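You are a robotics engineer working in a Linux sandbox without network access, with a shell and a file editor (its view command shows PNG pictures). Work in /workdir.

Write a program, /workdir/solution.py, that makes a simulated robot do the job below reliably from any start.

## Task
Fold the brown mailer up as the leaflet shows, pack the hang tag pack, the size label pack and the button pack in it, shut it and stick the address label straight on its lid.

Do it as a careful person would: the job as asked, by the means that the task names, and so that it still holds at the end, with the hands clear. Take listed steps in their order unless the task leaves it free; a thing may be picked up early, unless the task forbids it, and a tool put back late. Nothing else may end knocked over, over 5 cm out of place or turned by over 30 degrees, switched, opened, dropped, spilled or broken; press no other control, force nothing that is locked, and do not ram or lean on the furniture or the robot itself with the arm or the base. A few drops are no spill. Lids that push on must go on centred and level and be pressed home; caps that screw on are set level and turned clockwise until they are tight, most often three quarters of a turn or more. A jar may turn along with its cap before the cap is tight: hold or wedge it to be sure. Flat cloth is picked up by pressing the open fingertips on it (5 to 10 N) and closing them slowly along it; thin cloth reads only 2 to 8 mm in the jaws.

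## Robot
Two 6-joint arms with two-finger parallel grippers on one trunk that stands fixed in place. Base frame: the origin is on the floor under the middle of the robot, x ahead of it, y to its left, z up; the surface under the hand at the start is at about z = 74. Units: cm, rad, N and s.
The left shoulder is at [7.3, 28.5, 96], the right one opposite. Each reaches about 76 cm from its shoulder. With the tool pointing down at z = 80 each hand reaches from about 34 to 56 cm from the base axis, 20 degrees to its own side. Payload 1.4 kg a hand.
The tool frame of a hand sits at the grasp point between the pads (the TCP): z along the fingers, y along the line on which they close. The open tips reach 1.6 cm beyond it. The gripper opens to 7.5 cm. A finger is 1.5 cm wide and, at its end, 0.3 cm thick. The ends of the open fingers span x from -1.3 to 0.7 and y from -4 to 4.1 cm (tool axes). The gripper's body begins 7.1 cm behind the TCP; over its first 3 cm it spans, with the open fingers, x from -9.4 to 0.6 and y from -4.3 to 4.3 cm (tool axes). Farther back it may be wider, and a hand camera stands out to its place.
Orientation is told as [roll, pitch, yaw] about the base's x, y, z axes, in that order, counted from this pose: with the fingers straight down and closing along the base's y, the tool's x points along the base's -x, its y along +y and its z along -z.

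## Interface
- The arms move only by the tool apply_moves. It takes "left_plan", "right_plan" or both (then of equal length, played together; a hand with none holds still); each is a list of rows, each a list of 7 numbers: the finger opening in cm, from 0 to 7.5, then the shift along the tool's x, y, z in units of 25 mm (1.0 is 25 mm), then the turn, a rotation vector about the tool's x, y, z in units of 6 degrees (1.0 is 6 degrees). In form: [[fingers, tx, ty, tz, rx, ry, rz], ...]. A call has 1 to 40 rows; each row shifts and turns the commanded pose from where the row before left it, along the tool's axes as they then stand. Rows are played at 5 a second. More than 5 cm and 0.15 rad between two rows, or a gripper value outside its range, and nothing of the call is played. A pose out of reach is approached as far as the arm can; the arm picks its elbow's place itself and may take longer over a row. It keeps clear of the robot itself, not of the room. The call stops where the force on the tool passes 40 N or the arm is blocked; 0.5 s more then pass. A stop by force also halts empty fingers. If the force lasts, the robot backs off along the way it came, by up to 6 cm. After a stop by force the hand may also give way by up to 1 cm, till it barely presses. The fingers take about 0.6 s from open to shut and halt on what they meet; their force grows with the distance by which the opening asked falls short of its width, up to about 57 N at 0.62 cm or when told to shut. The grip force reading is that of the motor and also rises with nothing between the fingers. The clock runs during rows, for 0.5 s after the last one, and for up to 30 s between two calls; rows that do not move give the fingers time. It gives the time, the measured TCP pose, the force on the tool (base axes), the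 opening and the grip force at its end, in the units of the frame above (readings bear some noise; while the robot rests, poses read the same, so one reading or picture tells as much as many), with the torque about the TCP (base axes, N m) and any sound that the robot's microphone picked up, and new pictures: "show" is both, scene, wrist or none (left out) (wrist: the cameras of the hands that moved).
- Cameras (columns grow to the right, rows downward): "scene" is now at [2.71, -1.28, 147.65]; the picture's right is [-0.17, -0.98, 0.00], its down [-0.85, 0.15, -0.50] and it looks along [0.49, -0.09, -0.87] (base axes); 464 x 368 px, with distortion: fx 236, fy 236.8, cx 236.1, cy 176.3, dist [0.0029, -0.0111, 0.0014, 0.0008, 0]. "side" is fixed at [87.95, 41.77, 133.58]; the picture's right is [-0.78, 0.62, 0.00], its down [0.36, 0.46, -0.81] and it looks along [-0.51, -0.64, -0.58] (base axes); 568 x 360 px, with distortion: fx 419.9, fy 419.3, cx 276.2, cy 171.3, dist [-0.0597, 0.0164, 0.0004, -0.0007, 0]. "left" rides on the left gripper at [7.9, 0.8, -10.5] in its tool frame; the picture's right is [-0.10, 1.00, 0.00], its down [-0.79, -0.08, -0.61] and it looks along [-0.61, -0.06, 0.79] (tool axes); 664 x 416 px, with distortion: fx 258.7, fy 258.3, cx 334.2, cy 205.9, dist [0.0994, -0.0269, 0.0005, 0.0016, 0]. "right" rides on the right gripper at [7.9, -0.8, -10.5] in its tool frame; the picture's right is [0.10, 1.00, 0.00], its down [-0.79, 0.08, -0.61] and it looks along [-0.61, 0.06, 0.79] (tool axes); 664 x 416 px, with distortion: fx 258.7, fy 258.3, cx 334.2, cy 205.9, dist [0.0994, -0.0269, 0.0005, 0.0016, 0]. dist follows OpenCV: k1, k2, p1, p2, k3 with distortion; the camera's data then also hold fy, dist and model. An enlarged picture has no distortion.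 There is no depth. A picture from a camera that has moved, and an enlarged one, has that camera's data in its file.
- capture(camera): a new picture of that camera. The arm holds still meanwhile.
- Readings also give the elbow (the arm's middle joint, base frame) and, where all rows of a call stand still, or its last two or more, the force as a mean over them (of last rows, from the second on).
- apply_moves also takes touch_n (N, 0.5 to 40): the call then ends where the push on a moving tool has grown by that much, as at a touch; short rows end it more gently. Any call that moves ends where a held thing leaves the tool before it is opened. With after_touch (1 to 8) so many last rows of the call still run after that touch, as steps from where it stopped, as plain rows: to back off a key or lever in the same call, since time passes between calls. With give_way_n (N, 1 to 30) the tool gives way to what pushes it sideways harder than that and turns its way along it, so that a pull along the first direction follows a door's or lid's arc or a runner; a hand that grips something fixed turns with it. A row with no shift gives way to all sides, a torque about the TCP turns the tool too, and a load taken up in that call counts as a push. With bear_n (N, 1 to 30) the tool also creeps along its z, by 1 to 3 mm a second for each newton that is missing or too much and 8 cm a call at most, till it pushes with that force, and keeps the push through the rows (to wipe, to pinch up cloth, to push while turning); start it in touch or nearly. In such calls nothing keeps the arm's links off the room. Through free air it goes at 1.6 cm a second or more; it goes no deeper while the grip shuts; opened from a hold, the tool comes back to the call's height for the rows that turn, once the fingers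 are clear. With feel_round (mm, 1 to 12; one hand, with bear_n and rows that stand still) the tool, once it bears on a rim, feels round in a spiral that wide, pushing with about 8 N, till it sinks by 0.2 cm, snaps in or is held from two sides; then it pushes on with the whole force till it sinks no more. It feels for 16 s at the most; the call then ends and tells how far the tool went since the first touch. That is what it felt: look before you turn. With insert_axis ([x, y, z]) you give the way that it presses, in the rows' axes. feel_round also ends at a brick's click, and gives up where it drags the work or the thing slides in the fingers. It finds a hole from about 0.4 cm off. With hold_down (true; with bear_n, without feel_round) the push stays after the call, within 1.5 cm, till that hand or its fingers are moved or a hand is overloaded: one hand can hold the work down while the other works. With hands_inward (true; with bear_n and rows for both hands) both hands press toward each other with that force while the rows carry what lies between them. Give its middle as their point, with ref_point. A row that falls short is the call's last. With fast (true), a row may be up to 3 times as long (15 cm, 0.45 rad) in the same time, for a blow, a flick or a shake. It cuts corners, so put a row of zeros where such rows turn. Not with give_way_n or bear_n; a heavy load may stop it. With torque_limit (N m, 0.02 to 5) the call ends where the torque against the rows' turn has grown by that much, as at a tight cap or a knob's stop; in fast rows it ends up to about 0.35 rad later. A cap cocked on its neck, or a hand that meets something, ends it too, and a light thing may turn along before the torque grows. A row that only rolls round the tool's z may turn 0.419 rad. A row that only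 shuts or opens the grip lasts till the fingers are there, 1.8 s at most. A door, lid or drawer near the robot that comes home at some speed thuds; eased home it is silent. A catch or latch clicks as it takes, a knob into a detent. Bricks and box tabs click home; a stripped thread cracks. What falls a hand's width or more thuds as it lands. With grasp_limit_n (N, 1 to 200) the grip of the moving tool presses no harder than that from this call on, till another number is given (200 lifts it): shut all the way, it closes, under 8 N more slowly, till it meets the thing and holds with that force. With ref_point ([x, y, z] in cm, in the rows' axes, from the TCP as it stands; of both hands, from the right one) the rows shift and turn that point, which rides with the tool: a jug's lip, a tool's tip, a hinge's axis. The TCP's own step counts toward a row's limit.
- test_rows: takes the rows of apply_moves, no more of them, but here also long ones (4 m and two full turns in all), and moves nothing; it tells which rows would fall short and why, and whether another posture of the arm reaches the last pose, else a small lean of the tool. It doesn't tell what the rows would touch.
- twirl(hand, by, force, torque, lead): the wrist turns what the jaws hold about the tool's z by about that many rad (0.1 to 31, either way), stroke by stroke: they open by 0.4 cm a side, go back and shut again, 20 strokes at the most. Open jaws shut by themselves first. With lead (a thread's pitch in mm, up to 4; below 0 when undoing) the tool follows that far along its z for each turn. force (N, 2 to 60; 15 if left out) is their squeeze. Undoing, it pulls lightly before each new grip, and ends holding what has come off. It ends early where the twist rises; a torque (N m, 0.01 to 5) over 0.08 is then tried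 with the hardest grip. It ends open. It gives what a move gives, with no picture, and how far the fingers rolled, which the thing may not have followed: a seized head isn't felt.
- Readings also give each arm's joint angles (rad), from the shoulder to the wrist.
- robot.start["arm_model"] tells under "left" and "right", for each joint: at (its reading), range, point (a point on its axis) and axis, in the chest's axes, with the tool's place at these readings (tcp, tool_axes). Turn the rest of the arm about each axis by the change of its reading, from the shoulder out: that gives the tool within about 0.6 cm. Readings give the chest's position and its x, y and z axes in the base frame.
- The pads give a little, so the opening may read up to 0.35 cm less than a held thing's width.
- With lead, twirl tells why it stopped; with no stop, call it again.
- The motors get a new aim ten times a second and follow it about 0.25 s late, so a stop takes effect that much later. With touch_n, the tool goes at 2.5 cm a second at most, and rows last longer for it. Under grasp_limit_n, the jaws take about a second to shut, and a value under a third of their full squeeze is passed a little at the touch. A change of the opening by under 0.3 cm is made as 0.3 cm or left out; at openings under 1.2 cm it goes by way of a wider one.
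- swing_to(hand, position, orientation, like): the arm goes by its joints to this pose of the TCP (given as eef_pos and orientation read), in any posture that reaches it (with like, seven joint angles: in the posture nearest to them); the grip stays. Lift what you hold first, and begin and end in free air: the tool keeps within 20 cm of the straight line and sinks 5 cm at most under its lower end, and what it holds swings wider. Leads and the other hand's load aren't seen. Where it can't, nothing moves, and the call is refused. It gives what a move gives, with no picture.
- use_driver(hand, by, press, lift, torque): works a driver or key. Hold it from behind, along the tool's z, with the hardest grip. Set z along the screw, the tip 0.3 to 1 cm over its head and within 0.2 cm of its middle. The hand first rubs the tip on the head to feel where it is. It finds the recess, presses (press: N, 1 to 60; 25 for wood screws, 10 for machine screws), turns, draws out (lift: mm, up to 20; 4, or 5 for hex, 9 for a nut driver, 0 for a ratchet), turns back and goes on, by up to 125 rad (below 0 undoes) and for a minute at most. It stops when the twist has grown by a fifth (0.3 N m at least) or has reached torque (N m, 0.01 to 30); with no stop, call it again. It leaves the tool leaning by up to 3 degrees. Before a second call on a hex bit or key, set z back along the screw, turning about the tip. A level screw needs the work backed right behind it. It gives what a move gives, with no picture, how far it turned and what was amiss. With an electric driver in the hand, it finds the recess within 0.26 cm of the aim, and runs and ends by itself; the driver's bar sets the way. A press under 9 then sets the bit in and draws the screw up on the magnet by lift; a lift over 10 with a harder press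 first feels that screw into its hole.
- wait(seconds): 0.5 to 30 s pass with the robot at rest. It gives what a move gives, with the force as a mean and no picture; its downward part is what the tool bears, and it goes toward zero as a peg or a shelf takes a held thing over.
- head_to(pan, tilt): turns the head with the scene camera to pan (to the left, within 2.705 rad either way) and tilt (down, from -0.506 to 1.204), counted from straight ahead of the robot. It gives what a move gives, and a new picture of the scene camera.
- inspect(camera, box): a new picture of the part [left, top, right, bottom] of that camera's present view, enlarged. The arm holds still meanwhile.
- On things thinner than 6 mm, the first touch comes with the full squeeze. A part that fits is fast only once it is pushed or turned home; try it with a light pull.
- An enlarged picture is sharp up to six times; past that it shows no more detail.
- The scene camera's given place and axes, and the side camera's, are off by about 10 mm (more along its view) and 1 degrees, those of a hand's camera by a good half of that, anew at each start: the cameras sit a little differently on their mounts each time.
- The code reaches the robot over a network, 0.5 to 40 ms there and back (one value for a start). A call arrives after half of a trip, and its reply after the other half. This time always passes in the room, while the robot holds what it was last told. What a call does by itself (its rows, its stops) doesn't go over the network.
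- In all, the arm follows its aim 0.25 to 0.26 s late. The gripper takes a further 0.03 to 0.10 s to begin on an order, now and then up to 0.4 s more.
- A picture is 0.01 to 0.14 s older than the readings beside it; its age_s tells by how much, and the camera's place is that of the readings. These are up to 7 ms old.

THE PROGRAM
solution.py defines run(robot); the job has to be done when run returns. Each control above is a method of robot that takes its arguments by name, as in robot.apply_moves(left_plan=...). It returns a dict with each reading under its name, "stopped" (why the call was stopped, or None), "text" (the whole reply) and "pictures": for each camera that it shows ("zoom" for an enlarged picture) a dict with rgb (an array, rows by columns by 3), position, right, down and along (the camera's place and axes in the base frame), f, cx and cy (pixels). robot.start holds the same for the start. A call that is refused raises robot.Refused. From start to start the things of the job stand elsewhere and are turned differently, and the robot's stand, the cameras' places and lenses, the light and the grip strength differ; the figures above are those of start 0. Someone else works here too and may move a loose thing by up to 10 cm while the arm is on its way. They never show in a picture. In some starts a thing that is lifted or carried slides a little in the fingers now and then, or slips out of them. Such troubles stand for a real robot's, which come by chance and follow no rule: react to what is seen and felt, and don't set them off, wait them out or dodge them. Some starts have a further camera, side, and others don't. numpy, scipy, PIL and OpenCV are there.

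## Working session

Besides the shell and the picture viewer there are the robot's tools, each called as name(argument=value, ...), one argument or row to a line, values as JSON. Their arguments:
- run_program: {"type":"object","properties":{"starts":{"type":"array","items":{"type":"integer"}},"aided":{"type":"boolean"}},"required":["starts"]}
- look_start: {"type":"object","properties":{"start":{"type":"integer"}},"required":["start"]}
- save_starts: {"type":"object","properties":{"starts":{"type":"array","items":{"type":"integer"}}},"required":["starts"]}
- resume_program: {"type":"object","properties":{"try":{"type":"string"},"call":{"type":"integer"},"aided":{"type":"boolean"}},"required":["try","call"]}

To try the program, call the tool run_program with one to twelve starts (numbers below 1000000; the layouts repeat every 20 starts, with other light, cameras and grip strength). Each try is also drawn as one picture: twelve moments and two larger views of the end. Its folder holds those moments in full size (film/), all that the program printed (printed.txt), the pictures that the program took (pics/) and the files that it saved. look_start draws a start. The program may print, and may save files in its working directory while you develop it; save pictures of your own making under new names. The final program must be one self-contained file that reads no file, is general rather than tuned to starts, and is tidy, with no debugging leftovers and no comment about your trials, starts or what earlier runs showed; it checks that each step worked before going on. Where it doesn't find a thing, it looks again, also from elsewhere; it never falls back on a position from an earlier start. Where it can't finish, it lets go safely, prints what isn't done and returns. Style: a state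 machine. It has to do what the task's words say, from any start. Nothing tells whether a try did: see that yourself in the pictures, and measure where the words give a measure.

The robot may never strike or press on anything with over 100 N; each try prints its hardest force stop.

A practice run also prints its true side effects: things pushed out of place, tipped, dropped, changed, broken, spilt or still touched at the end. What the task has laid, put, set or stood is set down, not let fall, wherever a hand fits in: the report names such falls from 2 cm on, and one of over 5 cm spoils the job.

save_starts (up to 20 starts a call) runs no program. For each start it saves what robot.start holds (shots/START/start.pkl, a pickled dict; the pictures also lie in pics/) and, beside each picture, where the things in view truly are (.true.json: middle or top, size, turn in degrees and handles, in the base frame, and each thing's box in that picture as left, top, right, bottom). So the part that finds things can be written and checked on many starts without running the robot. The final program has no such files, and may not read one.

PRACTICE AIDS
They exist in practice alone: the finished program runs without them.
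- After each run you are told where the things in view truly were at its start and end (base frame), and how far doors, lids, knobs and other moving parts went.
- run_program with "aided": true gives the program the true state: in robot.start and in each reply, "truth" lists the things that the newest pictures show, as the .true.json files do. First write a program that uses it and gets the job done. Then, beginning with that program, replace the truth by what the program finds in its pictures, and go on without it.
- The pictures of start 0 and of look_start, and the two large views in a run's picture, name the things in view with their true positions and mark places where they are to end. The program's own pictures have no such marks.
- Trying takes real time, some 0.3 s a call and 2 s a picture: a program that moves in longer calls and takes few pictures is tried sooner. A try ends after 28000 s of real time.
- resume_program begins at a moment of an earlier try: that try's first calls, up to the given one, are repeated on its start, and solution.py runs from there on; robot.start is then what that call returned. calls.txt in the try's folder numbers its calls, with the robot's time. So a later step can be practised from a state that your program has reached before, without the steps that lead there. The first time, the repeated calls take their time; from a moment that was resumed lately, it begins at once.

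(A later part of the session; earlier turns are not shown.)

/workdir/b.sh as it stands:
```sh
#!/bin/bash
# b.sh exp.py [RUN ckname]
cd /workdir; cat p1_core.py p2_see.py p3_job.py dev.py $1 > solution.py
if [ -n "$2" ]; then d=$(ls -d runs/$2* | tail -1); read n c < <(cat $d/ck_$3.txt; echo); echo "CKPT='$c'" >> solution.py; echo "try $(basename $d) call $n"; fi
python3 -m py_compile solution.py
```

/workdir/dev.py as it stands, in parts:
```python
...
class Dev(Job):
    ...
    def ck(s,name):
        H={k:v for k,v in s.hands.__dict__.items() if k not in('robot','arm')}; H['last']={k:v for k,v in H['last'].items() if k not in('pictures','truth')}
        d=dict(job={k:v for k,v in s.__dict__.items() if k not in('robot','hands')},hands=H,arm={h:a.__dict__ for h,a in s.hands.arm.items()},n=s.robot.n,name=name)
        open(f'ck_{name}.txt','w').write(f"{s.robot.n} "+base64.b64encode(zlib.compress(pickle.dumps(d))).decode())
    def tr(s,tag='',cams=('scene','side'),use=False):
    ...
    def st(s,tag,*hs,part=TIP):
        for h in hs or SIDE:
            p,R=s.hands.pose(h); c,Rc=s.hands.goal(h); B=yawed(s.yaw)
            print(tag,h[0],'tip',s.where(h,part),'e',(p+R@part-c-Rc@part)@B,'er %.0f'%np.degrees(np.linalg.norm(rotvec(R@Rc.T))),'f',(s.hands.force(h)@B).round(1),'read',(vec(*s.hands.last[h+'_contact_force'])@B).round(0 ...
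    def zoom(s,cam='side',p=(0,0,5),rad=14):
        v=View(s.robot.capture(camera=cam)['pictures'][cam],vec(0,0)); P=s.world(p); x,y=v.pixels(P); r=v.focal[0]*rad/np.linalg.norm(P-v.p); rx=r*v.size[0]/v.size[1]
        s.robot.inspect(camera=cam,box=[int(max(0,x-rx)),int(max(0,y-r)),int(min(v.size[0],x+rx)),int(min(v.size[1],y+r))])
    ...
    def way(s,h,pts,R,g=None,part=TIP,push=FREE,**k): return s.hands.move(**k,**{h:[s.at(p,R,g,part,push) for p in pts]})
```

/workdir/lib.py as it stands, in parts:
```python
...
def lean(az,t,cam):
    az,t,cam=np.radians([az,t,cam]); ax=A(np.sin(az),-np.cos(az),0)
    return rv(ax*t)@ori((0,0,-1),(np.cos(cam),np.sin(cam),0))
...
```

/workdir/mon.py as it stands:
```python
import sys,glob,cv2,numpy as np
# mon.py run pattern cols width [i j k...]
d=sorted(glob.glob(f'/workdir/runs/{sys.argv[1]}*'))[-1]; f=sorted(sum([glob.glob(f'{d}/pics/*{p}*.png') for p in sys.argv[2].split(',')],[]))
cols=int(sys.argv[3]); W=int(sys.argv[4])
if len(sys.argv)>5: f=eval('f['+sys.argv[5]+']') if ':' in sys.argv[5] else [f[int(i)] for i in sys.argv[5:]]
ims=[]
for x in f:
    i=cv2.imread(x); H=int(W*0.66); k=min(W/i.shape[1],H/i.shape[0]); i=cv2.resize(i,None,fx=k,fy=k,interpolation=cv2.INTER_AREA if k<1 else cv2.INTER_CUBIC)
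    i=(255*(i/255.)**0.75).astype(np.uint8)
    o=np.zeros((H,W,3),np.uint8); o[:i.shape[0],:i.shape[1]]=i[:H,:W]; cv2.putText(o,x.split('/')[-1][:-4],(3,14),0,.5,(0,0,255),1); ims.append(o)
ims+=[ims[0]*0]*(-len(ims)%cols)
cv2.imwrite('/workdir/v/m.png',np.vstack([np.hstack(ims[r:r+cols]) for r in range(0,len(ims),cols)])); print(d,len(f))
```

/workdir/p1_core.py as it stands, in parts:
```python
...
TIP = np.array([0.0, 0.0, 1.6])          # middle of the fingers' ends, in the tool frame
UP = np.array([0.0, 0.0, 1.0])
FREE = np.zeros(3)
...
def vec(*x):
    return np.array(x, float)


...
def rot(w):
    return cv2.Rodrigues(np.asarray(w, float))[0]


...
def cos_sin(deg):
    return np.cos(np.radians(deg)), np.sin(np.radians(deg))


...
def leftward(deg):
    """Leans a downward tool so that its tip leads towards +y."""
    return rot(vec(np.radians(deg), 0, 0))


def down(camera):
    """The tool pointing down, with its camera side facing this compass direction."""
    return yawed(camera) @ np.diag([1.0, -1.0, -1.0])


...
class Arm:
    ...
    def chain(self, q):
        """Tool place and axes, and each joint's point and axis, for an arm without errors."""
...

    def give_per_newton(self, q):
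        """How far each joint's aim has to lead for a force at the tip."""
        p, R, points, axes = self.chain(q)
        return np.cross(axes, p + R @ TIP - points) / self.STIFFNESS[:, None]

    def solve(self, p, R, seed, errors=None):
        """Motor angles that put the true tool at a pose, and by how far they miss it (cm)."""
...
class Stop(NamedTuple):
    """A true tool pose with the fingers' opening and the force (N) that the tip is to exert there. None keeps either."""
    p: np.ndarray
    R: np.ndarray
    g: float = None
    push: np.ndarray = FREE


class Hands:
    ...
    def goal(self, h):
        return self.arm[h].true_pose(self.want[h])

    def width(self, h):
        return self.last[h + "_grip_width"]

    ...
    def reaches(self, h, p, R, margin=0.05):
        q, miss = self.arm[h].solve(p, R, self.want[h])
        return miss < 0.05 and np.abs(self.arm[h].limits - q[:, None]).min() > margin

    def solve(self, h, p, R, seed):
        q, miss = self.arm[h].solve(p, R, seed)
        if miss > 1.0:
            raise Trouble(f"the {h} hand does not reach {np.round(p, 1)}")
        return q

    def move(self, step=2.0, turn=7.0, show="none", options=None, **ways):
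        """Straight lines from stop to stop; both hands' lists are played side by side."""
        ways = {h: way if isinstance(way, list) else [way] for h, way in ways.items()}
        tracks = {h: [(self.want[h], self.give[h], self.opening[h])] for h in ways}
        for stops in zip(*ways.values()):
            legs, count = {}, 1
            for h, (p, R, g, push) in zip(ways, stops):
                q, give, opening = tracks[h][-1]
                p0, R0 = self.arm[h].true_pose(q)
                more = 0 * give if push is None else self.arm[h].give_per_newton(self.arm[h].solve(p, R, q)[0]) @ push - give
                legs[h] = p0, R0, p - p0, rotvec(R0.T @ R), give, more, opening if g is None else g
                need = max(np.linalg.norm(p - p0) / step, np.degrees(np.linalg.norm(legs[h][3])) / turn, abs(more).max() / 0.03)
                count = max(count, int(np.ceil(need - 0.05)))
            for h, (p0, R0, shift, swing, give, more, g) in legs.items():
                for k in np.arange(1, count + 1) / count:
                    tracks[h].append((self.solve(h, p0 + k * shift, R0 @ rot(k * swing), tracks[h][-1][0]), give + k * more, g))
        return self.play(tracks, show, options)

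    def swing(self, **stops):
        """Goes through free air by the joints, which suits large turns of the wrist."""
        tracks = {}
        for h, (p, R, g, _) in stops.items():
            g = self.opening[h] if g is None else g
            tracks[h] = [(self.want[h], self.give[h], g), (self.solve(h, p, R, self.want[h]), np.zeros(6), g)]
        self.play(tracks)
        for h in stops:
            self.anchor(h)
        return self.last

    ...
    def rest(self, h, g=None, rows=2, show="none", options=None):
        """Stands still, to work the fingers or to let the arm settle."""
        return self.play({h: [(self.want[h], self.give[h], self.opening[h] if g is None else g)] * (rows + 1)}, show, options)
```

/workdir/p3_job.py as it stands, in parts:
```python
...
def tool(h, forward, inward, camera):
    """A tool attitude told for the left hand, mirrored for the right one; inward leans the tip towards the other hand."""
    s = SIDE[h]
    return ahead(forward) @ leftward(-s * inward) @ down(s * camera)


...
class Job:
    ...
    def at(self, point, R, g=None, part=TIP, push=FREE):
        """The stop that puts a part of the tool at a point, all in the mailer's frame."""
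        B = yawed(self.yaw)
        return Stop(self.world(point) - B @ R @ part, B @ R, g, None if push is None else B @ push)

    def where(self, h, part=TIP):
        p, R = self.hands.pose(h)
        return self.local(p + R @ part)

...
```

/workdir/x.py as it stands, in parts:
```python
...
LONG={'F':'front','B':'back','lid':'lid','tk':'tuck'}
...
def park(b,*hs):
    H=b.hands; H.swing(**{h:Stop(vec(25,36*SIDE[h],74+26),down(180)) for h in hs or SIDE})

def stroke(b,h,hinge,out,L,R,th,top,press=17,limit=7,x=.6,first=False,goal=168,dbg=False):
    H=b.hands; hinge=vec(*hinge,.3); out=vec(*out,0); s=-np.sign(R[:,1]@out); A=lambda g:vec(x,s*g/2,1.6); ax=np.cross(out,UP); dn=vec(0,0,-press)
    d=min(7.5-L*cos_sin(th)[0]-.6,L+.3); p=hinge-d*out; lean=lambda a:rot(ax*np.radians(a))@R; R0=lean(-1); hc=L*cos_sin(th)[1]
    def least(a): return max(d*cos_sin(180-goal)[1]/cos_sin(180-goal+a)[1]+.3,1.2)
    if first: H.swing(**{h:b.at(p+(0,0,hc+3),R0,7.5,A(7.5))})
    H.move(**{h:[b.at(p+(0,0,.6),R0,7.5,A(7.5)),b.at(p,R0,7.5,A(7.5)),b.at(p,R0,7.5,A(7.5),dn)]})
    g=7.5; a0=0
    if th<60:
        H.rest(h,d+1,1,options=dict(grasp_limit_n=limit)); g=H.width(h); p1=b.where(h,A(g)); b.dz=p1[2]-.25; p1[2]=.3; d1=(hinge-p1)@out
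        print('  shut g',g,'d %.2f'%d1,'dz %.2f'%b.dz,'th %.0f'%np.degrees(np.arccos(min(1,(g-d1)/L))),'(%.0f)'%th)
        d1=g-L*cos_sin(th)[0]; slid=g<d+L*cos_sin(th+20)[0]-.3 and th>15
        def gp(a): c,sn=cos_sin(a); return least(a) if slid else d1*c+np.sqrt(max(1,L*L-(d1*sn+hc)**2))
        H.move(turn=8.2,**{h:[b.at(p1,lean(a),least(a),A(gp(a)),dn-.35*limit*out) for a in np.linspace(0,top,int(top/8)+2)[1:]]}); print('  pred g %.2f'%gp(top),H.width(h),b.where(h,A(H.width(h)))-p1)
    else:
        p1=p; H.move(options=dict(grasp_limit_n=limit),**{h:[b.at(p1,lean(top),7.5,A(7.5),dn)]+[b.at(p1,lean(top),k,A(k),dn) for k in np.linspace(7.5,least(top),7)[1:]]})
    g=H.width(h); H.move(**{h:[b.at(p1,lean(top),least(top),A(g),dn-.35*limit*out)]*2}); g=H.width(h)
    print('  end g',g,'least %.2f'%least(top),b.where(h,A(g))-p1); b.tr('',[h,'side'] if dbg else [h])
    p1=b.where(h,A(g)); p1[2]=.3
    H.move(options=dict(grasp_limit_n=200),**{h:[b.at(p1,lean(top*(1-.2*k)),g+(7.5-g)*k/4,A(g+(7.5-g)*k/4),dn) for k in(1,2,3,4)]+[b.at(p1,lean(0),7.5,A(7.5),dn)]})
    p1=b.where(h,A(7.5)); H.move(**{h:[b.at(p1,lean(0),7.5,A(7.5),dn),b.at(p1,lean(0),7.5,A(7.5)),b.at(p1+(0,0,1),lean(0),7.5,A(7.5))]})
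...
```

resume_program(
  try="055_start9",
  call=187,
  aided=true,
)

```text
start 9: the program ran to its end; ended at 367 s after 86 calls; force stops 0; side effects: none; picture: runs/056_start9/film.png
truly, at the start (base frame, cm): brown mailer middle [39.2, 0.7, 74.1], turned -84.0 degrees; hang tag pack middle [48.7, -31.8, 74.8], turned 155.0 degrees; brown mailer inside top [39.6, 0.7, 74.3], turned -84.0 degrees; size label pack middle [55.3, -17.5, 74.8], turned -117.0 degrees; button pack middle [30.2, -20.9, 74.8], turned -93.0 degrees; address label middle [50.1, 25.4, 81.5], turned -56.0 degrees; brown mailer left front ear middle [29.4, 10.7, 74.1], turned to -0.0 degrees (shut 90.0, open 0.0); brown mailer left outer wall middle [37.9, 12.6, 74.1], turned to -0.0 degrees (shut 90.0, open 0.0); brown mailer left wall top middle [37.5, 16.1, 74.1], turned to 0.0 degrees (shut 90.0, open 0.0); brown mailer right inner wall middle [41.2, -18.1, 74.1], turned to 0.0 degrees (shut 90.0, open 0.0); brown mailer front wall middle [30.4, -0.2, 74.1], turned to 0.0 degrees (shut 90.0, open 0.0); brown mailer left inner wall middle [37.1, 19.5, 74.1], turned to 0.0 degrees (shut 90.0, open 0.0); brown mailer right front ear middle [31.7, -11.2, 74.1], turned to -0.0 degrees (shut 90.0, open 0.0); brown mailer right wall top middle [40.8, -14.7, 74.1], turned to 0.0 degrees (shut 90.0, open 0.0); brown mailer right outer wall middle [40.4, -11.2, 74.1], turned to -0.0 degrees (shut 90.0, open 0.0); brown mailer left back ear middle [46.6, 12.5, 74.1], turned to 0.0 degrees (shut 90.0, open 0.0)
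truly, at the end (base frame, cm): brown mailer middle [35.7, -5.2, 74.2], turned -90.0 degrees; hang tag pack middle [48.7, -31.8, 74.8], turned 155.0 degrees; brown mailer inside top [36.1, -5.2, 74.3], turned -90.0 degrees; size label pack middle [55.5, -23.6, 74.8], turned -112.0 degrees; button pack middle [27.6, -24.1, 74.8], turned -91.0 degrees; address label middle [50.1, 25.4, 81.5], turned -56.0 degrees; brown mailer right inner wall middle [35.6, -24.1, 74.3], turned to -0.0 degrees (shut 90.0, open 0.0); yellow t-shirt middle [36.0, 52.3, 76.6], its own corners (two of the hem, then the upper outer ends) [[41.6, 56.8, 76.0], [41.3, 53.6, 74.5], [35.7, 55.1, 74.5], [41.4, 41.9, 74.5]], the middle of its top edge [32.6, 50.7, 74.8], 23% lying open; brown mailer right front ear middle [29.0, -16.2, 77.0], turned to -1.3 degrees (shut 90.0, open 0.0); brown mailer right wall top middle [35.6, -20.7, 74.2], turned to 0.1 degrees (shut 90.0, open 0.0); brown mailer right outer wall middle [35.6, -17.2, 74.2], turned to 0.7 degrees (shut 90.0, open 0.0); brown mailer left inner wall middle [35.8, 13.7, 74.2], turned to -0.1 degrees (shut 90.0, open 0.0); brown mailer left front ear middle [29.1, 5.8, 77.0], turned to -1.3 degrees (shut 90.0, open 0.0); brown mailer left wall top middle [35.7, 10.3, 74.2], turned to -0.0 degrees (shut 90.0, open 0.0); label feeder middle [53.6, 27.8, 77.7], turned -56.0 degrees; shirt tray middle [47.0, 51.5, 76.0], turned -90.0 degrees
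truly, parts that move: brown mailer left front ear turns from 90 (shut) to 0 (open) degrees: -0 at the start, -2 to -0 on the way, -1.3 at the end; brown mailer left outer wall turns from 90 (shut) to 0 (open) degrees: -0 at the start, -0 to 0.3 on the way, 0 at the end; brown mailer left wall top turns from 90 (shut) to 0 (open) degrees: 0 at the start, 0 to 0.2 on the way, -0 at the end; brown mailer right inner wall turns from 90 (shut) to 0 (open) degrees: 0 at the start, 0 to 0.1 on the way, -0 at the end; brown mailer front wall turns from 90 (shut) to 0 (open) degrees: 0 at the start, 0 to 136.1 on the way, 71.5 at the end; brown mailer left inner wall turns from 90 (shut) to 0 (open) degrees: 0 at the start, -0.1 to 0 on the way, -0.1 at the end; brown mailer right front ear turns from 90 (shut) to 0 (open) degrees: -0 at the start, -2 to 0.5 on the way, -1.3 at the end; brown mailer right wall top turns from 90 (shut) to 0 (open) degrees: 0 at the start, 0 to 0.3 on the way, 0.1 at the end
  shut g 7.2 d 0.64 dz 0.18 th 0 (0)
  pred g 6.87 2.34 [-0.03 -0.12  0.22]
  end g 1.18 least 1.20 [-0.05 -0.12  0.17]
>>  ([35.7, -5.1, 74.2], 0.0, 0) lbe=86 rbe=90
>> rest ([35.7, -5.1, 74.2], 0.0, 0) lbe=86 rbe=90
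  shut g 7.26 d 0.82 dz 0.17 th 0 (0)
  pred g 6.91 2.43 [-0.1  -0.11  0.21]
  end g 1.28 least 1.20 [-0.08 -0.12  0.16]
>>  ([35.5, -5.2, 74.1], 0.0, 0) lbe=86 rbe=90
>> rest ([35.5, -5.2, 74.2], 0.0, 0) rbe=90
  shut g 7.26 d 0.68 dz 0.19 th 0 (0)
  pred g 6.91 2.4 [-0.14 -0.06  0.2 ]
  end g 1.22 least 1.20 [-0.1  -0.14  0.17]
>>  ([35.3, -5.2, 74.1], 0.0, 0) lbe=86 rbe=90
>> rest ([35.3, -5.2, 74.2], 0.0, 0) lbe=86 rbe=90
  shut g 7.2 d 0.80 dz 0.19 th 0 (0)
  pred g 6.87 3.87 [-0.07 -0.05  0.21]
  end g 1.89 least 1.20 [-0.13 -0.08  0.19]
>>  ([35.3, -5.2, 74.1], 0.0, 0) F=7 lbe=86 rbe=90
>> rest ([35.3, -5.2, 74.2], 0.0, 0) F=7 rbe=90
  shut g 7.23 d 0.77 dz 0.18 th 0 (7)
  pred g 6.74 5.73 [-0.28 -0.04  0.33]
  end g 5.47 least 1.20 [-0.43 -0.06  0.55]
>>  ([35.5, -5.2, 74.1], 0.0, 0) F=54 lbe=86 rbe=90
>> rest ([35.5, -5.2, 74.2], 0.0, 0) F=24 rbe=90
  shut g 6.4 d 0.96 dz 0.17 th 28 (24)
  pred g 5.91 5.38 [-0.2  -0.01  0.16]
  end g 5.38 least 1.20 [-0.17 -0.02  0.17]
>>  ([35.8, -5.2, 74.1], 0.0, 0) F=74 lbe=85 rbe=90 ro=1
>> rest ([35.8, -5.2, 74.2], 0.0, 0) F=35 rbe=90 ro=1
  shut g 2.85 d 0.62 dz 0.15 th 69 (35)
  pred g 1.20 1.22 [ 0.37 -0.05  0.15]
  end g 1.22 least 1.20 [ 0.37 -0.05  0.14]
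>>  ([35.6, -5.2, 74.1], 0.0, 0) F=127 lbe=85 rbe=90
>> rest ([35.6, -5.2, 74.2], 0.0, 0) F=66 lbe=85 rbe=90
  end g 1.86 least 1.66 [-1.09 -0.44  0.18]
>>  ([35.7, -5.2, 74.1], 0.0, 0) F=136 lfe=-2 rfe=-2 lbe=85 rbe=90
>> rest ([35.7, -5.2, 74.2], 0.0, 0) F=72 lfe=-1 rfe=-1 lbe=85 rbe=90 ro=1
>>  ([35.7, -5.2, 74.2], 0.0, 0) lfe=-1 rfe=-1 ro=1
```

```bash
cd /workdir && python3 - <<'EOF'
s=open('xl.py').read()
s=s[:s.index('def stroke(')]+'''
def stroke(b,h,hinge,out,L,R,th,top,press=17,limit=6,x=.6,first=False,goal=168,dbg=False):
    H=b.hands; hinge=vec(*hinge,.3); out=vec(*out,0); s=-np.sign(R[:,1]@out); A=lambda g:vec(x,s*g/2,1.6); ax=np.cross(out,UP); dn=vec(0,0,-press)
    d=min(7.5-L*cos_sin(th)[0]-.6,L+.3); p=hinge-d*out; lean=lambda a:rot(ax*np.radians(a))@R; R0=lean(-1); hc=L*cos_sin(th)[1]
    if first: H.swing(**{h:b.at(p+(0,0,hc+3),R0,7.5,A(7.5))})
    H.move(**{h:[b.at(p+(0,0,.6),R0,7.5,A(7.5)),b.at(p,R0,7.5,A(7.5)),b.at(p,R0,7.5,A(7.5),dn)]})
    p1=b.where(h,A(7.5)); b.dz=p1[2]-.25; p1[2]=.3; d=(hinge-p1)@out
    if th<31:
        H.rest(h,d+1,4,options=dict(grasp_limit_n=limit)); g=H.width(h); print('  shut g',g,'d %.2f'%d,'dz %.2f'%b.dz,'th %.0f'%np.degrees(np.arccos(min(1,(g-d)/L))),'(%.0f)'%th)
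        if g<d+L*cos_sin(45)[0]: th=np.degrees(np.arccos(max(0,(g-d)/L)))
    if th<31:
        d1=g-L*cos_sin(th)[0]
        def gp(a): c,sn=cos_sin(a); return d1*c+np.sqrt(max(1,L*L-(d1*sn+hc)**2))
        H.move(turn=8.2,**{h:[b.at(p1,lean(a),gp(a)-1.5,A(gp(a)),dn-.35*limit*out) for a in np.linspace(0,top,int(top/8)+2)[1:]]}); a=top; gg=gp(a)
    else:
        top=min(top,np.degrees(np.arcsin(min(1,(L-1.5)/d)))); end=min(goal,90+top+np.degrees(np.arcsin(min(1,d*cos_sin(top)[0]/L)))); way=[]
        for t in np.linspace(th,end,int((end-th)/8)+2):
            a=np.interp(t,[th,130,150,170],[0,top,top,top-(15 if d>L-.3 else 0)])
            gg=d*cos_sin(a)[0]+L*cos_sin(t-a)[0] if t<90+a else d*cos_sin(t)[1]/cos_sin(t-a)[1]
            gg=np.clip(gg+.25,1.25,7.5); way.append(b.at(p1,lean(a),gg,A(gg),dn-.2*limit*out*(t>90)))
        H.move(turn=8.2,options=dict(grasp_limit_n=3*limit),**{h:way+way[-1:]*2}); print('  d %.2f end %.0f'%(d,end))
    g=H.width(h); print('  pred g %.2f'%gg,g,b.where(h,A(g))-p1); b.tr('',[h,'side'] if dbg else [h]); p1=b.where(h,A(g)); p1[2]=.3
    H.move(options=dict(grasp_limit_n=200),**{h:[b.at(p1,lean(a*(1-.2*k)),g+(7.5-g)*k/4,A(g+(7.5-g)*k/4),dn) for k in(1,2,3,4)]+[b.at(p1,lean(0),7.5,A(7.5),dn)]})
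    p1=b.where(h,A(7.5)); H.move(**{h:[b.at(p1,lean(0),7.5,A(7.5),dn),b.at(p1,lean(0),7.5,A(7.5)),b.at(p1+(0,0,1),lean(0),7.5,A(7.5))]})
def fold(b,h,panel,hinge,out,L,R,top,limit,goal=168,dbg=False,until=84,n=8):
    first=True; name=LONG[panel]; H=b.hands
    for i in range(n):
        th=b.folds[name]
        if th>until: break
        stroke(b,h,hinge,out,L,R,th,top,limit=limit,first=first,goal=goal,dbg=dbg); first=False; b.tr('rest',[h,'scene','side'],True)
    p,R=H.goal(h); H.move(**{h:Stop(p+(0,0,8),R)})
'''
open('xl.py','w').write(s)
EOF
cat > x1.py <<'EOF'
def run(robot):
    b=Dev(robot); H=b.hands
    fold(b,'right','F',(-5.67,-4),(-1,0),6.18,leftward(20)@down(270),45,6); park(b,'right'); b.tr('',use=True); b.ck('F')
EOF
cat xl.py x1.py > x.py; ./b.sh x.py 055 ears
```

```text
try 055_start9 call 187
```

resume_program(
  try="055_start9",
  call=187,
  aided=true,
)

```text
start 9: the program crashed; ended at 330 s after 56 calls; force stops 1, the hardest at 40 N; side effects: parcel is still touched; picture: runs/057_start9/film.png
truly, at the start (base frame, cm): brown mailer middle [39.2, 0.7, 74.1], turned -84.0 degrees; hang tag pack middle [48.7, -31.8, 74.8], turned 155.0 degrees; brown mailer inside top [39.6, 0.7, 74.3], turned -84.0 degrees; size label pack middle [55.3, -17.5, 74.8], turned -117.0 degrees; button pack middle [30.2, -20.9, 74.8], turned -93.0 degrees; address label middle [50.1, 25.4, 81.5], turned -56.0 degrees; brown mailer left front ear middle [29.4, 10.7, 74.1], turned to -0.0 degrees (shut 90.0, open 0.0); brown mailer left outer wall middle [37.9, 12.6, 74.1], turned to -0.0 degrees (shut 90.0, open 0.0); brown mailer left wall top middle [37.5, 16.1, 74.1], turned to 0.0 degrees (shut 90.0, open 0.0); brown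 mailer right inner wall middle [41.2, -18.1, 74.1], turned to 0.0 degrees (shut 90.0, open 0.0); brown mailer front wall middle [30.4, -0.2, 74.1], turned to 0.0 degrees (shut 90.0, open 0.0); brown mailer left inner wall middle [37.1, 19.5, 74.1], turned to 0.0 degrees (shut 90.0, open 0.0); brown mailer right front ear middle [31.7, -11.2, 74.1], turned to -0.0 degrees (shut 90.0, open 0.0); brown mailer right wall top middle [40.8, -14.7, 74.1], turned to 0.0 degrees (shut 90.0, open 0.0); brown mailer right outer wall middle [40.4, -11.2, 74.1], turned to -0.0 degrees (shut 90.0, open 0.0); brown mailer left back ear middle [46.6, 12.5, 74.1], turned to 0.0 degrees (shut 90.0, open 0.0)
truly, at the end (base frame, cm): brown mailer middle [36.1, -5.2, 74.1], turned -90.0 degrees; hang tag pack middle [48.7, -31.8, 74.8], turned 155.0 degrees; brown mailer inside top [36.5, -5.2, 74.3], turned -90.0 degrees; size label pack middle [55.5, -23.6, 74.8], turned -112.0 degrees; button pack middle [27.8, -24.1, 74.8], turned -93.0 degrees; address label middle [50.1, 25.4, 81.5], turned -56.0 degrees; brown mailer front wall middle [29.1, -5.2, 77.0], turned to 64.3 degrees (shut 90.0, open 0.0); brown mailer right front ear middle [29.1, -16.2, 76.9], turned to 0.2 degrees (shut 90.0, open 0.0); brown mailer right outer wall middle [36.1, -17.2, 74.2], turned to 0.2 degrees (shut 90.0, open 0.0); brown mailer right wall top middle [36.0, -20.7, 74.2], turned to 0.2 degrees (shut 90.0, open 0.0); brown mailer right back ear middle [44.7, -13.7, 76.7], turned to 89.7 degrees (shut 90.0, open 0.0); brown mailer back wall middle [44.9, -5.2, 74.1], turned to 0.0 degrees (shut 90.0, open 0.0); brown mailer left front ear middle [29.1, 5.8, 76.9], turned to 0.0 degrees (shut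 90.0, open 0.0); brown mailer right inner wall middle [36.0, -24.1, 74.2], turned to 0.0 degrees (shut 90.0, open 0.0); brown mailer left outer wall middle [36.1, 6.8, 74.2], turned to 0.1 degrees (shut 90.0, open 0.0); brown mailer left back ear middle [44.7, 3.5, 76.6], turned to 85.5 degrees (shut 90.0, open 0.0)
truly, parts that move: brown mailer left front ear turns from 90 (shut) to 0 (open) degrees: -0 at the start, -0 to -0 on the way, 0 at the end; brown mailer left outer wall turns from 90 (shut) to 0 (open) degrees: -0 at the start, -0 to 0.2 on the way, 0.1 at the end; brown mailer left wall top turns from 90 (shut) to 0 (open) degrees: 0 at the start, 0 to 0.2 on the way, 0 at the end; brown mailer right inner wall turns from 90 (shut) to 0 (open) degrees: 0 at the start, 0 to 0.1 on the way, 0 at the end; brown mailer front wall turns from 90 (shut) to 0 (open) degrees: 0 at the start, 0 to 129.8 on the way, 64.3 at the end; brown mailer left inner wall turns from 90 (shut) to 0 (open) degrees: 0 at the start, 0 to 0 on the way, -0 at the end; brown mailer right front ear turns from 90 (shut) to 0 (open) degrees: -0 at the start, -0 to 0.5 on the way, 0.2 at the end; brown mailer right wall top turns from 90 (shut) to 0 (open) degrees: 0 at the start, 0 to 0.3 on the way, 0.2 at the end
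90
>> rest ([35.8, -5.1, 74.2], 0.0, 0) lbe=86 rbe=90
  shut g 6.75 d 0.82 dz 0.18 th 16 (0)
  pred g 6.57 4.96 [-0.24 -0.12  0.17]
>>  ([35.7, -5.1, 74.1], -1.0, 0) F=7 lbe=86 rbe=90
>> rest ([35.7, -5.1, 74.2], -1.0, 0) F=7 rbe=90
  shut g 7.26 d 0.98 dz 0.18 th 0 (7)
  pred g 6.78 5.25 [-0.23 -0.07  0.17]
>>  ([35.8, -5.1, 74.2], 0.0, 0) F=13 lbe=86 rbe=90
>> rest ([35.8, -5.1, 74.2], 0.0, 0) F=13 rbe=90
  shut g 6.21 d 0.88 dz 0.18 th 30 (13)
  pred g 6.13 5.41 [-0.67 -0.04  0.53]
>>  ([35.8, -5.1, 74.1], -1.0, 0) F=63 lbe=86 rbe=90
>> rest ([36.0, -5.1, 74.2], 0.0, 0) F=27 rbe=90
   STOP 227 stopped in row 1 (right hand): the force on the tool passed its limit at 40 N (the readings are from after the stop); the commanded pose is now the measured one
  shut g 6.59 d 1.20 dz 0.15 th 29 (27)
  pred g 5.82 4.99 [-0.69 -0.05  0.3 ]
>>  ([36.1, -5.1, 74.1], 0.0, 0) F=78 lbe=86 rbe=90
>> rest ([36.1, -5.2, 74.2], 0.0, 0) F=36 rbe=90
  d 1.53 end 145
  pred g 1.25 1.02 [-0.27 -0.03  0.13]
>>  ([36.0, -5.2, 74.1], 0.0, 0) F=130 lbe=86 rbe=90
>> rest ([36.1, -5.2, 74.2], 0.0, 0) F=64 lbe=86 rbe=90
Traceback (most recent call last):
  File "solution.py", line 820, in run
    fold(b,'right','F',(-5.67,-4),(-1,0),6.18,leftward(20)@down(270),45,6); park(b,'right'); b.tr('',use=True); b.ck('F')
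    ~~~~^^^^^^^^^^^^^^^^^^^^^^^^^^^^^^^^^^^^^^^^^^^^^^^^^^^^^^^^^^^^^^^^^^
  File "solution.py", line 816, in fold
    stroke(b,h,hinge,out,L,R,th,top,limit=limit,first=first,goal=goal,dbg=dbg); first=False; b.tr('rest',[h,'scene','side'],True)
    ~~~~~~^^^^^^^^^^^^^^^^^^^^^^^^^^^^^^^^^^^^^^^^^^^^^^^^^^^^^^^^^^^^^^^^^^^^
  File "solution.py", line 807, in stroke
    H.move(turn=8.2,options=dict(grasp_limit_n=3*limit),**{h:way+way[-1:]*2}); print('  d %.2f end %.0f'%(d,end))
    ~~~~~~^^^^^^^^^^^^^^^^^^^^^^^^^^^^^^^^^^^^^^^^^^^^^^^^^^^^^^^^^^^^^^^^^^^
  File "solution.py", line 242, in move
    tracks[h].append((self.solve(h, p0 + k * shift, R0 @ rot(k * swing), tracks[h][-1][0]), give + k * more, g))
                      ~~~~~~~~~~^^^^^^^^^^^^^^^^^^^^^^^^^^^^^^^^^^^^^^^^^^^^^^^^^^^^^^^^^^
  File "solution.py", line 224, in solve
    raise Trouble(f"the {h} hand does not reach {np.round(p, 1)}")
<run_path>.Trouble: the right hand does not reach [35.4 -8.1 76.7]
```

```bash
cd /workdir && head -12 runs/057_start9/printed.txt | cut -c1-100; python3 mon.py 057 right 4 420 -12: 
```

```text
  shut g 7.2 d 0.77 dz 0.18 th 0 (0)
  pred g 6.86 5.18 [ 0.06 -0.08  0.19]
>>  ([35.8, -5.1, 74.2], 0.0, 0) lbe=86 rbe=90
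>> rest ([35.8, -5.1, 74.2], 0.0, 0) lbe=86 rbe=90
  shut g 6.75 d 0.82 dz 0.18 th 16 (0)
  pred g 6.57 4.96 [-0.24 -0.12  0.17]
>>  ([35.7, -5.1, 74.1], -1.0, 0) F=7 lbe=86 rbe=90
>> rest ([35.7, -5.1, 74.2], -1.0, 0) F=7 rbe=90
  shut g 7.26 d 0.98 dz 0.18 th 0 (7)
  pred g 6.78 5.25 [-0.23 -0.07  0.17]
>>  ([35.8, -5.1, 74.2], 0.0, 0) F=13 lbe=86 rbe=90
>> rest ([35.8, -5.1, 74.2], 0.0, 0) F=13 rbe=90
/workdir/runs/057_start9 12
```

View /workdir/v/m.png

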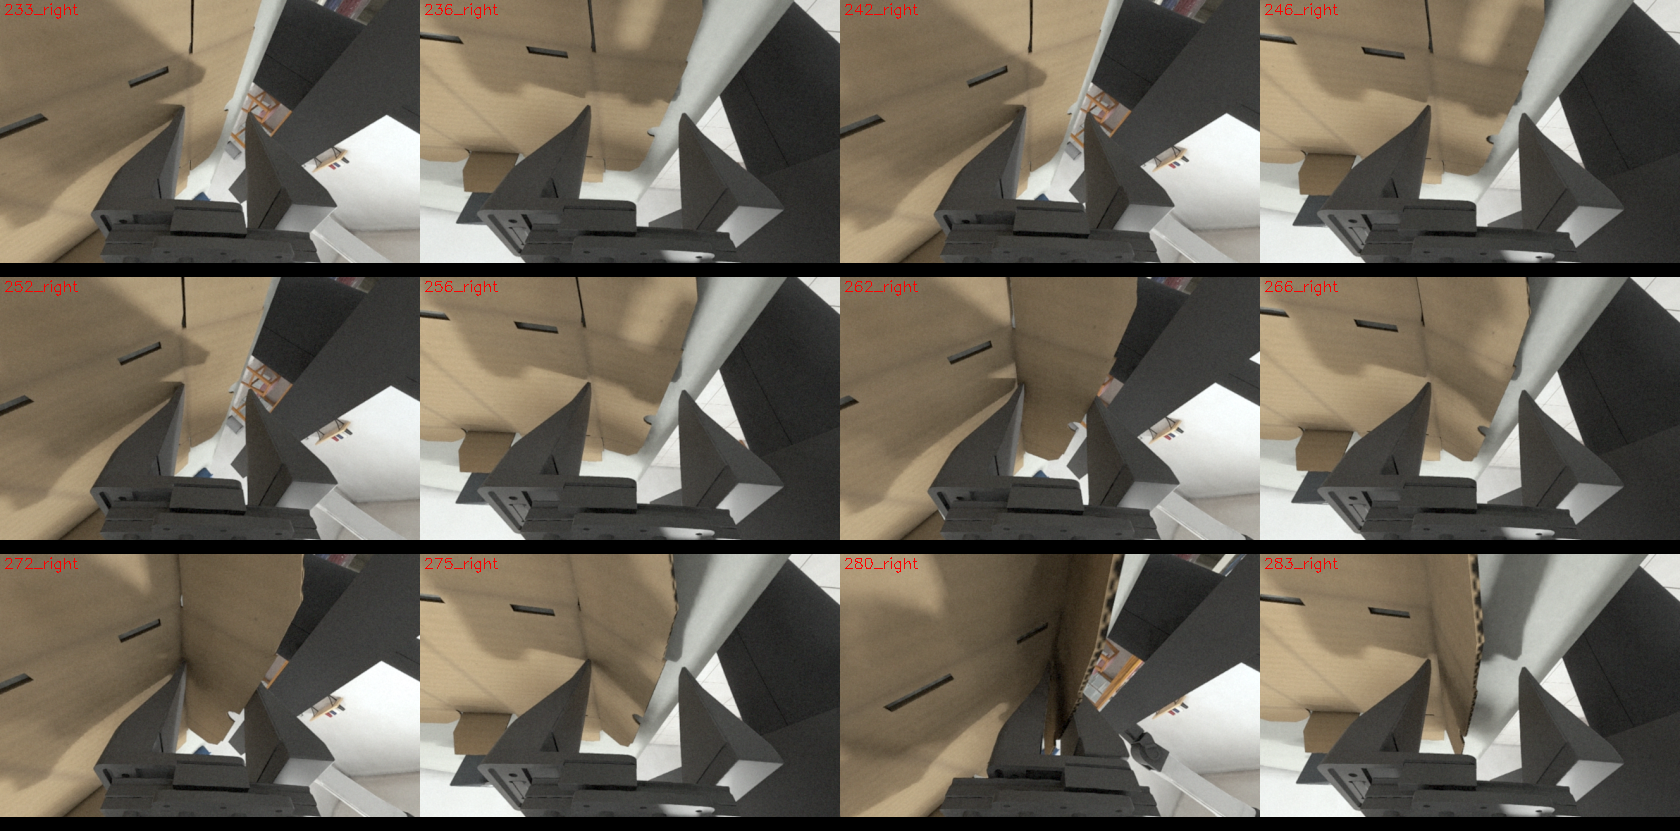

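```bash
cd /workdir && python3 - <<'EOF'
s=open('p1_core.py').read()
s=s.replace('''    def give_per_newton(self, q):
        """How far each joint's aim has to lead for a force at the tip."""
        p, R, points, axes = self.chain(q)
        return np.cross(axes, p + R @ TIP - points)''','''    def give_per_newton(self, q, part=TIP):
        """How far each joint's aim has to lead for a force at a part of the tool."""
        p, R, points, axes = self.chain(q)
        return np.cross(axes, p + R @ part - points)''')
s=s.replace('''the force (N) that the tip is to exert there. None keeps either."""''','''the force (N) that a part of it is to exert there. None keeps either."""''')
s=s.replace("    push: np.ndarray = FREE\n","    push: np.ndarray = FREE\n    part: np.ndarray = TIP\n")
s=s.replace("for h, (p, R, g, push) in zip(ways, stops):","for h, (p, R, g, push, part) in zip(ways, stops):").replace("give_per_newton(self.arm[h].solve(p, R, q)[0]) @ push","give_per_newton(self.arm[h].solve(p, R, q)[0], part) @ push")
s=s.replace("for h, (p, R, g, _) in stops.items():","for h, (p, R, g, *_) in stops.items():")
open('p1_core.py','w').write(s)
s=open('p3_job.py').read()
s=s.replace("None if push is None else B @ push)","None if push is None else B @ push, part)")
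open('p3_job.py','w').write(s)
s=open('xl.py').read()
s=s.replace("th,top,press=17","th,top,press=15").replace("R0=lean(-1); hc","R0=lean(-3); hc")
s=s.replace("    if first: H.swing(**{h:b.at(p+(0,0,hc+3)","    while not H.reaches(h,*b.at(p,lean(top),3,A(3))[:2],.08): top-=2\n    if first: H.swing(**{h:b.at(p+(0,0,hc+3)")
s=s.replace("H.rest(h,d+1,4,options=dict(grasp_limit_n=limit)); g=H.width(h)","H.move(options=dict(grasp_limit_n=limit),**{h:[b.at(p1,R0,d+1,A(7.2),dn-k*out) for k in(1,2,3,4,5)]}); g=H.width(h)")
s=s.replace("dn-.35*limit*out","dn-5*out").replace("dn-.2*limit*out*(t>90)","dn-3*out*(t>90)").replace("print('  d %.2f end %.0f'%(d,end))","print('  d %.2f end %.0f top %.0f'%(d,end,top))")
open('xl.py','w').write(s)
EOF
cat > x1.py <<'EOF'
def run(robot):
    b=Dev(robot); H=b.hands
    fold(b,'right','F',(-5.67,-4),(-1,0),6.18,leftward(25)@down(270),45,6); park(b,'right'); b.tr('',use=True); b.ck('F')
EOF
cat xl.py x1.py > x.py; ./b.sh x.py 055 ears
```

```text
try 055_start9 call 187
```

resume_program(
  try="055_start9",
  call=187,
  aided=true,
)

```text
start 9: the program ran to its end; ended at 336 s after 74 calls; force stops 1, the hardest at 40 N; side effects: none; picture: runs/058_start9/film.png
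truly, at the start (base frame, cm): brown mailer middle [39.2, 0.7, 74.1], turned -84.0 degrees; hang tag pack middle [48.7, -31.8, 74.8], turned 155.0 degrees; brown mailer inside top [39.6, 0.7, 74.3], turned -84.0 degrees; size label pack middle [55.3, -17.5, 74.8], turned -117.0 degrees; button pack middle [30.2, -20.9, 74.8], turned -93.0 degrees; address label middle [50.1, 25.4, 81.5], turned -56.0 degrees; brown mailer left front ear middle [29.4, 10.7, 74.1], turned to -0.0 degrees (shut 90.0, open 0.0); brown mailer left outer wall middle [37.9, 12.6, 74.1], turned to -0.0 degrees (shut 90.0, open 0.0); brown mailer left wall top middle [37.5, 16.1, 74.1], turned to 0.0 degrees (shut 90.0, open 0.0); brown mailer right inner wall middle [41.2, -18.1, 74.1], turned to 0.0 degrees (shut 90.0, open 0.0); brown mailer front wall middle [30.4, -0.2, 74.1], turned to 0.0 degrees (shut 90.0, open 0.0); brown mailer left inner wall middle [37.1, 19.5, 74.1], turned to 0.0 degrees (shut 90.0, open 0.0); brown mailer right front ear middle [31.7, -11.2, 74.1], turned to -0.0 degrees (shut 90.0, open 0.0); brown mailer right wall top middle [40.8, -14.7, 74.1], turned to 0.0 degrees (shut 90.0, open 0.0); brown mailer right outer wall middle [40.4, -11.2, 74.1], turned to -0.0 degrees (shut 90.0, open 0.0); brown mailer left back ear middle [46.6, 12.5, 74.1], turned to 0.0 degrees (shut 90.0, open 0.0)
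truly, at the end (base frame, cm): brown mailer middle [39.0, -4.3, 74.2], turned -88.0 degrees; hang tag pack middle [48.7, -31.8, 74.8], turned 155.0 degrees; brown mailer inside top [39.4, -4.3, 74.3], turned -88.0 degrees; size label pack middle [55.5, -23.6, 74.8], turned -112.0 degrees; button pack middle [27.8, -24.1, 74.8], turned -94.0 degrees; address label middle [50.1, 25.4, 81.5], turned -56.0 degrees; yellow t-shirt middle [36.0, 52.3, 76.6], its own corners (two of the hem, then the upper outer ends) [[41.6, 56.8, 76.0], [41.3, 53.6, 74.5], [35.7, 55.1, 74.5], [41.4, 41.9, 74.5]], the middle of its top edge [32.6, 50.7, 74.8], 23% lying open; brown mailer right front ear middle [33.1, -15.5, 77.1], turned to -0.5 degrees (shut 90.0, open 0.0); brown mailer right inner wall middle [39.7, -23.2, 74.2], turned to 0.0 degrees (shut 90.0, open 0.0); brown mailer right wall top middle [39.5, -19.8, 74.2], turned to 0.1 degrees (shut 90.0, open 0.0); brown mailer left inner wall middle [38.4, 14.6, 74.2], turned to -0.0 degrees (shut 90.0, open 0.0); brown mailer right outer wall middle [39.4, -16.3, 74.2], turned to -0.0 degrees (shut 90.0, open 0.0); brown mailer left front ear middle [32.4, 6.4, 77.1], turned to -0.5 degrees (shut 90.0, open 0.0); label feeder middle [53.6, 27.8, 77.7], turned -56.0 degrees; brown mailer left wall top middle [38.5, 11.1, 74.2], turned to 0.0 degrees (shut 90.0, open 0.0); shirt tray middle [47.0, 51.5, 76.0], turned -90.0 degrees
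truly, parts that move: brown mailer left front ear turns from 90 (shut) to 0 (open) degrees: -0 at the start, -2 to -0 on the way, -0.5 at the end; brown mailer left outer wall turns from 90 (shut) to 0 (open) degrees: -0 at the start, -0 to 0.2 on the way, 0.1 at the end; brown mailer left wall top turns from 90 (shut) to 0 (open) degrees: 0 at the start, 0 to 0.2 on the way, 0 at the end; brown mailer right inner wall turns from 90 (shut) to 0 (open) degrees: 0 at the start, 0 to 0.1 on the way, 0 at the end; brown mailer front wall turns from 90 (shut) to 0 (open) degrees: 0 at the start, 0 to 135.5 on the way, 77.9 at the end; brown mailer left inner wall turns from 90 (shut) to 0 (open) degrees: 0 at the start, 0 to 0 on the way, -0 at the end; brown mailer right front ear turns from 90 (shut) to 0 (open) degrees: -0 at the start, -2 to 0.5 on the way, -0.5 at the end; brown mailer right wall top turns from 90 (shut) to 0 (open) degrees: 0 at the start, 0 to 0.3 on the way, 0.1 at the end
  shut g 6.43 d 0.63 dz 0.24 th 20 (0)
  pred g 6.35 5.82 [-0.22 -0.04  0.25]
>>  ([35.9, -5.0, 74.1], 1.0, 0) F=47 lbe=86 rbe=90
>> rest ([36.0, -5.0, 74.2], 1.0, 0) F=17 rbe=90
  shut g 6.5 d 1.02 dz 0.26 th 28 (17)
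  pred g 6.19 5.38 [-0.29  0.02  0.48]
>>  ([36.4, -4.9, 74.1], 1.0, 0) F=66 lbe=86 rbe=90
>> rest ([36.5, -4.9, 74.2], 1.0, 0) F=30 rbe=90
  shut g 6.5 d 1.35 dz 0.20 th 34 (30)
  pred g 5.65 4.0 [-0.53 -0.1   0.18]
>>  ([36.4, -4.9, 74.1], 1.0, 0) F=94 lbe=86 rbe=90
>> rest ([36.4, -4.9, 74.2], 1.0, 0) F=45 rbe=90
  d 2.21 end 148 top 43
  pred g 1.46 1.31 [-0.15 -0.09  0.15]
>>  ([36.3, -4.9, 74.1], 1.0, 0) F=131 lbe=86 rbe=90
>> rest ([36.3, -4.9, 74.2], 1.0, 0) F=66 lbe=86 rbe=90
  d 3.99 end 159 top 39
  pred g 1.89 1.95 [-0.61 -0.21  0.18]
>>  ([36.3, -4.9, 74.1], 1.0, 0) F=136 lfe=-2 rfe=-2 lbe=85 rbe=90
>> rest ([36.3, -4.9, 74.1], 1.0, 0) F=71 lfe=-1 rfe=-1 lbe=85 rbe=90
   STOP 234 stopped in row 17 (right hand): the held thing left the tool; the commanded pose is now the measured one
  d 4.66 end 165 top 39
  pred g 1.75 1.73 [-2.49 -0.06  1.76]
>>  ([36.7, -4.9, 74.1], 1.0, 0) F=123 lbe=85 rbe=90
   STOP 236 stopped in row 12 (right hand): the force on the tool passed its limit at 40 N (the readings are from after the stop); the commanded pose is now the measured one
>> rest ([36.8, -4.9, 74.2], 1.0, 0) F=76 lbe=85 rbe=90
   STOP 242 stopped in row 16 (right hand): the held thing left the tool; the commanded pose is now the measured one
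  d 4.58 end 163 top 37
  pred g 1.88 1.79 [-2.33 -0.01  1.3 ]
>>  ([37.3, -4.8, 74.1], 1.0, 0) F=121 lbe=85 rbe=90
>> rest ([37.5, -4.8, 74.1], 1.0, 0) F=78 lbe=85 rbe=90
  d 4.31 end 160 top 35
  pred g 2.06 2.02 [0.17 0.11 0.07]
>>  ([38.7, -4.5, 74.1], 2.0, 0) F=132 lbe=85 rbe=90
>> rest ([39.0, -4.3, 74.2], 2.0, 0) F=78 lbe=85 rbe=90
>>  ([39.0, -4.3, 74.2], 2.0, 0)
```

```bash
cd /workdir
cat > x1.py <<'EOF'
def run(robot):
    b=Dev(robot); H=b.hands; h='right'; L=6.18; hinge=vec(-5.67,-4,.3); out=vec(-1,0,0); R=leftward(30)@down(270)
    s=-np.sign(R[:,1]@out); A=lambda g:vec(.6,s*g/2,1.6); B=lambda g:vec(.6,-s*g/2,1.6); ax=np.cross(out,UP); dn=vec(0,0,-15); lean=lambda a:rot(ax*np.radians(a))@R
    th=78; d=5.6; p=hinge-d*out; top=44
    while not H.reaches(h,*b.at(p,lean(top),4,A(4))[:2],.05): top-=2
    H.swing(**{h:b.at(p+(0,0,9),R,7.5,A(7.5))}); H.move(**{h:[b.at(p+(0,0,.6),R,7.5,A(7.5)),b.at(p,R,7.5,A(7.5),dn)]}); way=[]
    for t in np.linspace(th,128,8):
        a=np.interp(t,[th,125],[0,top]); gg=d*cos_sin(a)[0]+L*cos_sin(t-a)[0] if t<90+a else d*cos_sin(t)[1]/cos_sin(t-a)[1]
        gg=np.clip(gg+.25,1.25,7.5); way.append(b.at(p,lean(a),gg,A(gg),dn-3*out*(t>90)))
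    H.move(**{h:way}); print(top,gg); b.tr('128',[h]); b.st('B',h,part=B(gg)); P=b.where(h,B(gg))-hinge+(0,0,.15); r=np.hypot(P[0],P[2]); t0=np.degrees(np.arctan2(P[2],-P[0])); print(r,t0)
    def at(dt,f,a=top): c,sn=cos_sin(t0+dt); return b.at(hinge+(-r*c,0,r*sn-.15),lean(a),gg,B(gg),f*vec(.4,0,-.92))
    for dt,f in((5,8),(7,12),(9,16),(11,20),(13,24)):
        H.move(**{h:[at(dt,f,top-12-dt)]*2}); b.st(str(f),h,part=B(gg)); b.tr('',[h])
    b.zoom('side',(-5,0,2),10)
    for k in range(3):
        if k: H.move(**{h:[at(0,6),at(11,20,top-23)]}); H.last=b.robot.wait(seconds=30); b.tr('held',[h])
        H.move(**{h:[at(0,6),at(-30,2),at(-62,0,top-20)]}); b.tr('rest',[h,'side']); H.move(**{h:at(-30,2)})
    H.move(**{h:at(-62,0,top-20)}); p,Rr=H.goal(h); H.move(**{h:Stop(p+(-1,0,8),Rr)}); park(b,h); b.tr('',use=True); b.ck('F')
EOF
cat xl.py x1.py > x.py; ./b.sh x.py 058 F
```

```text
try 058_start9 call 261
```

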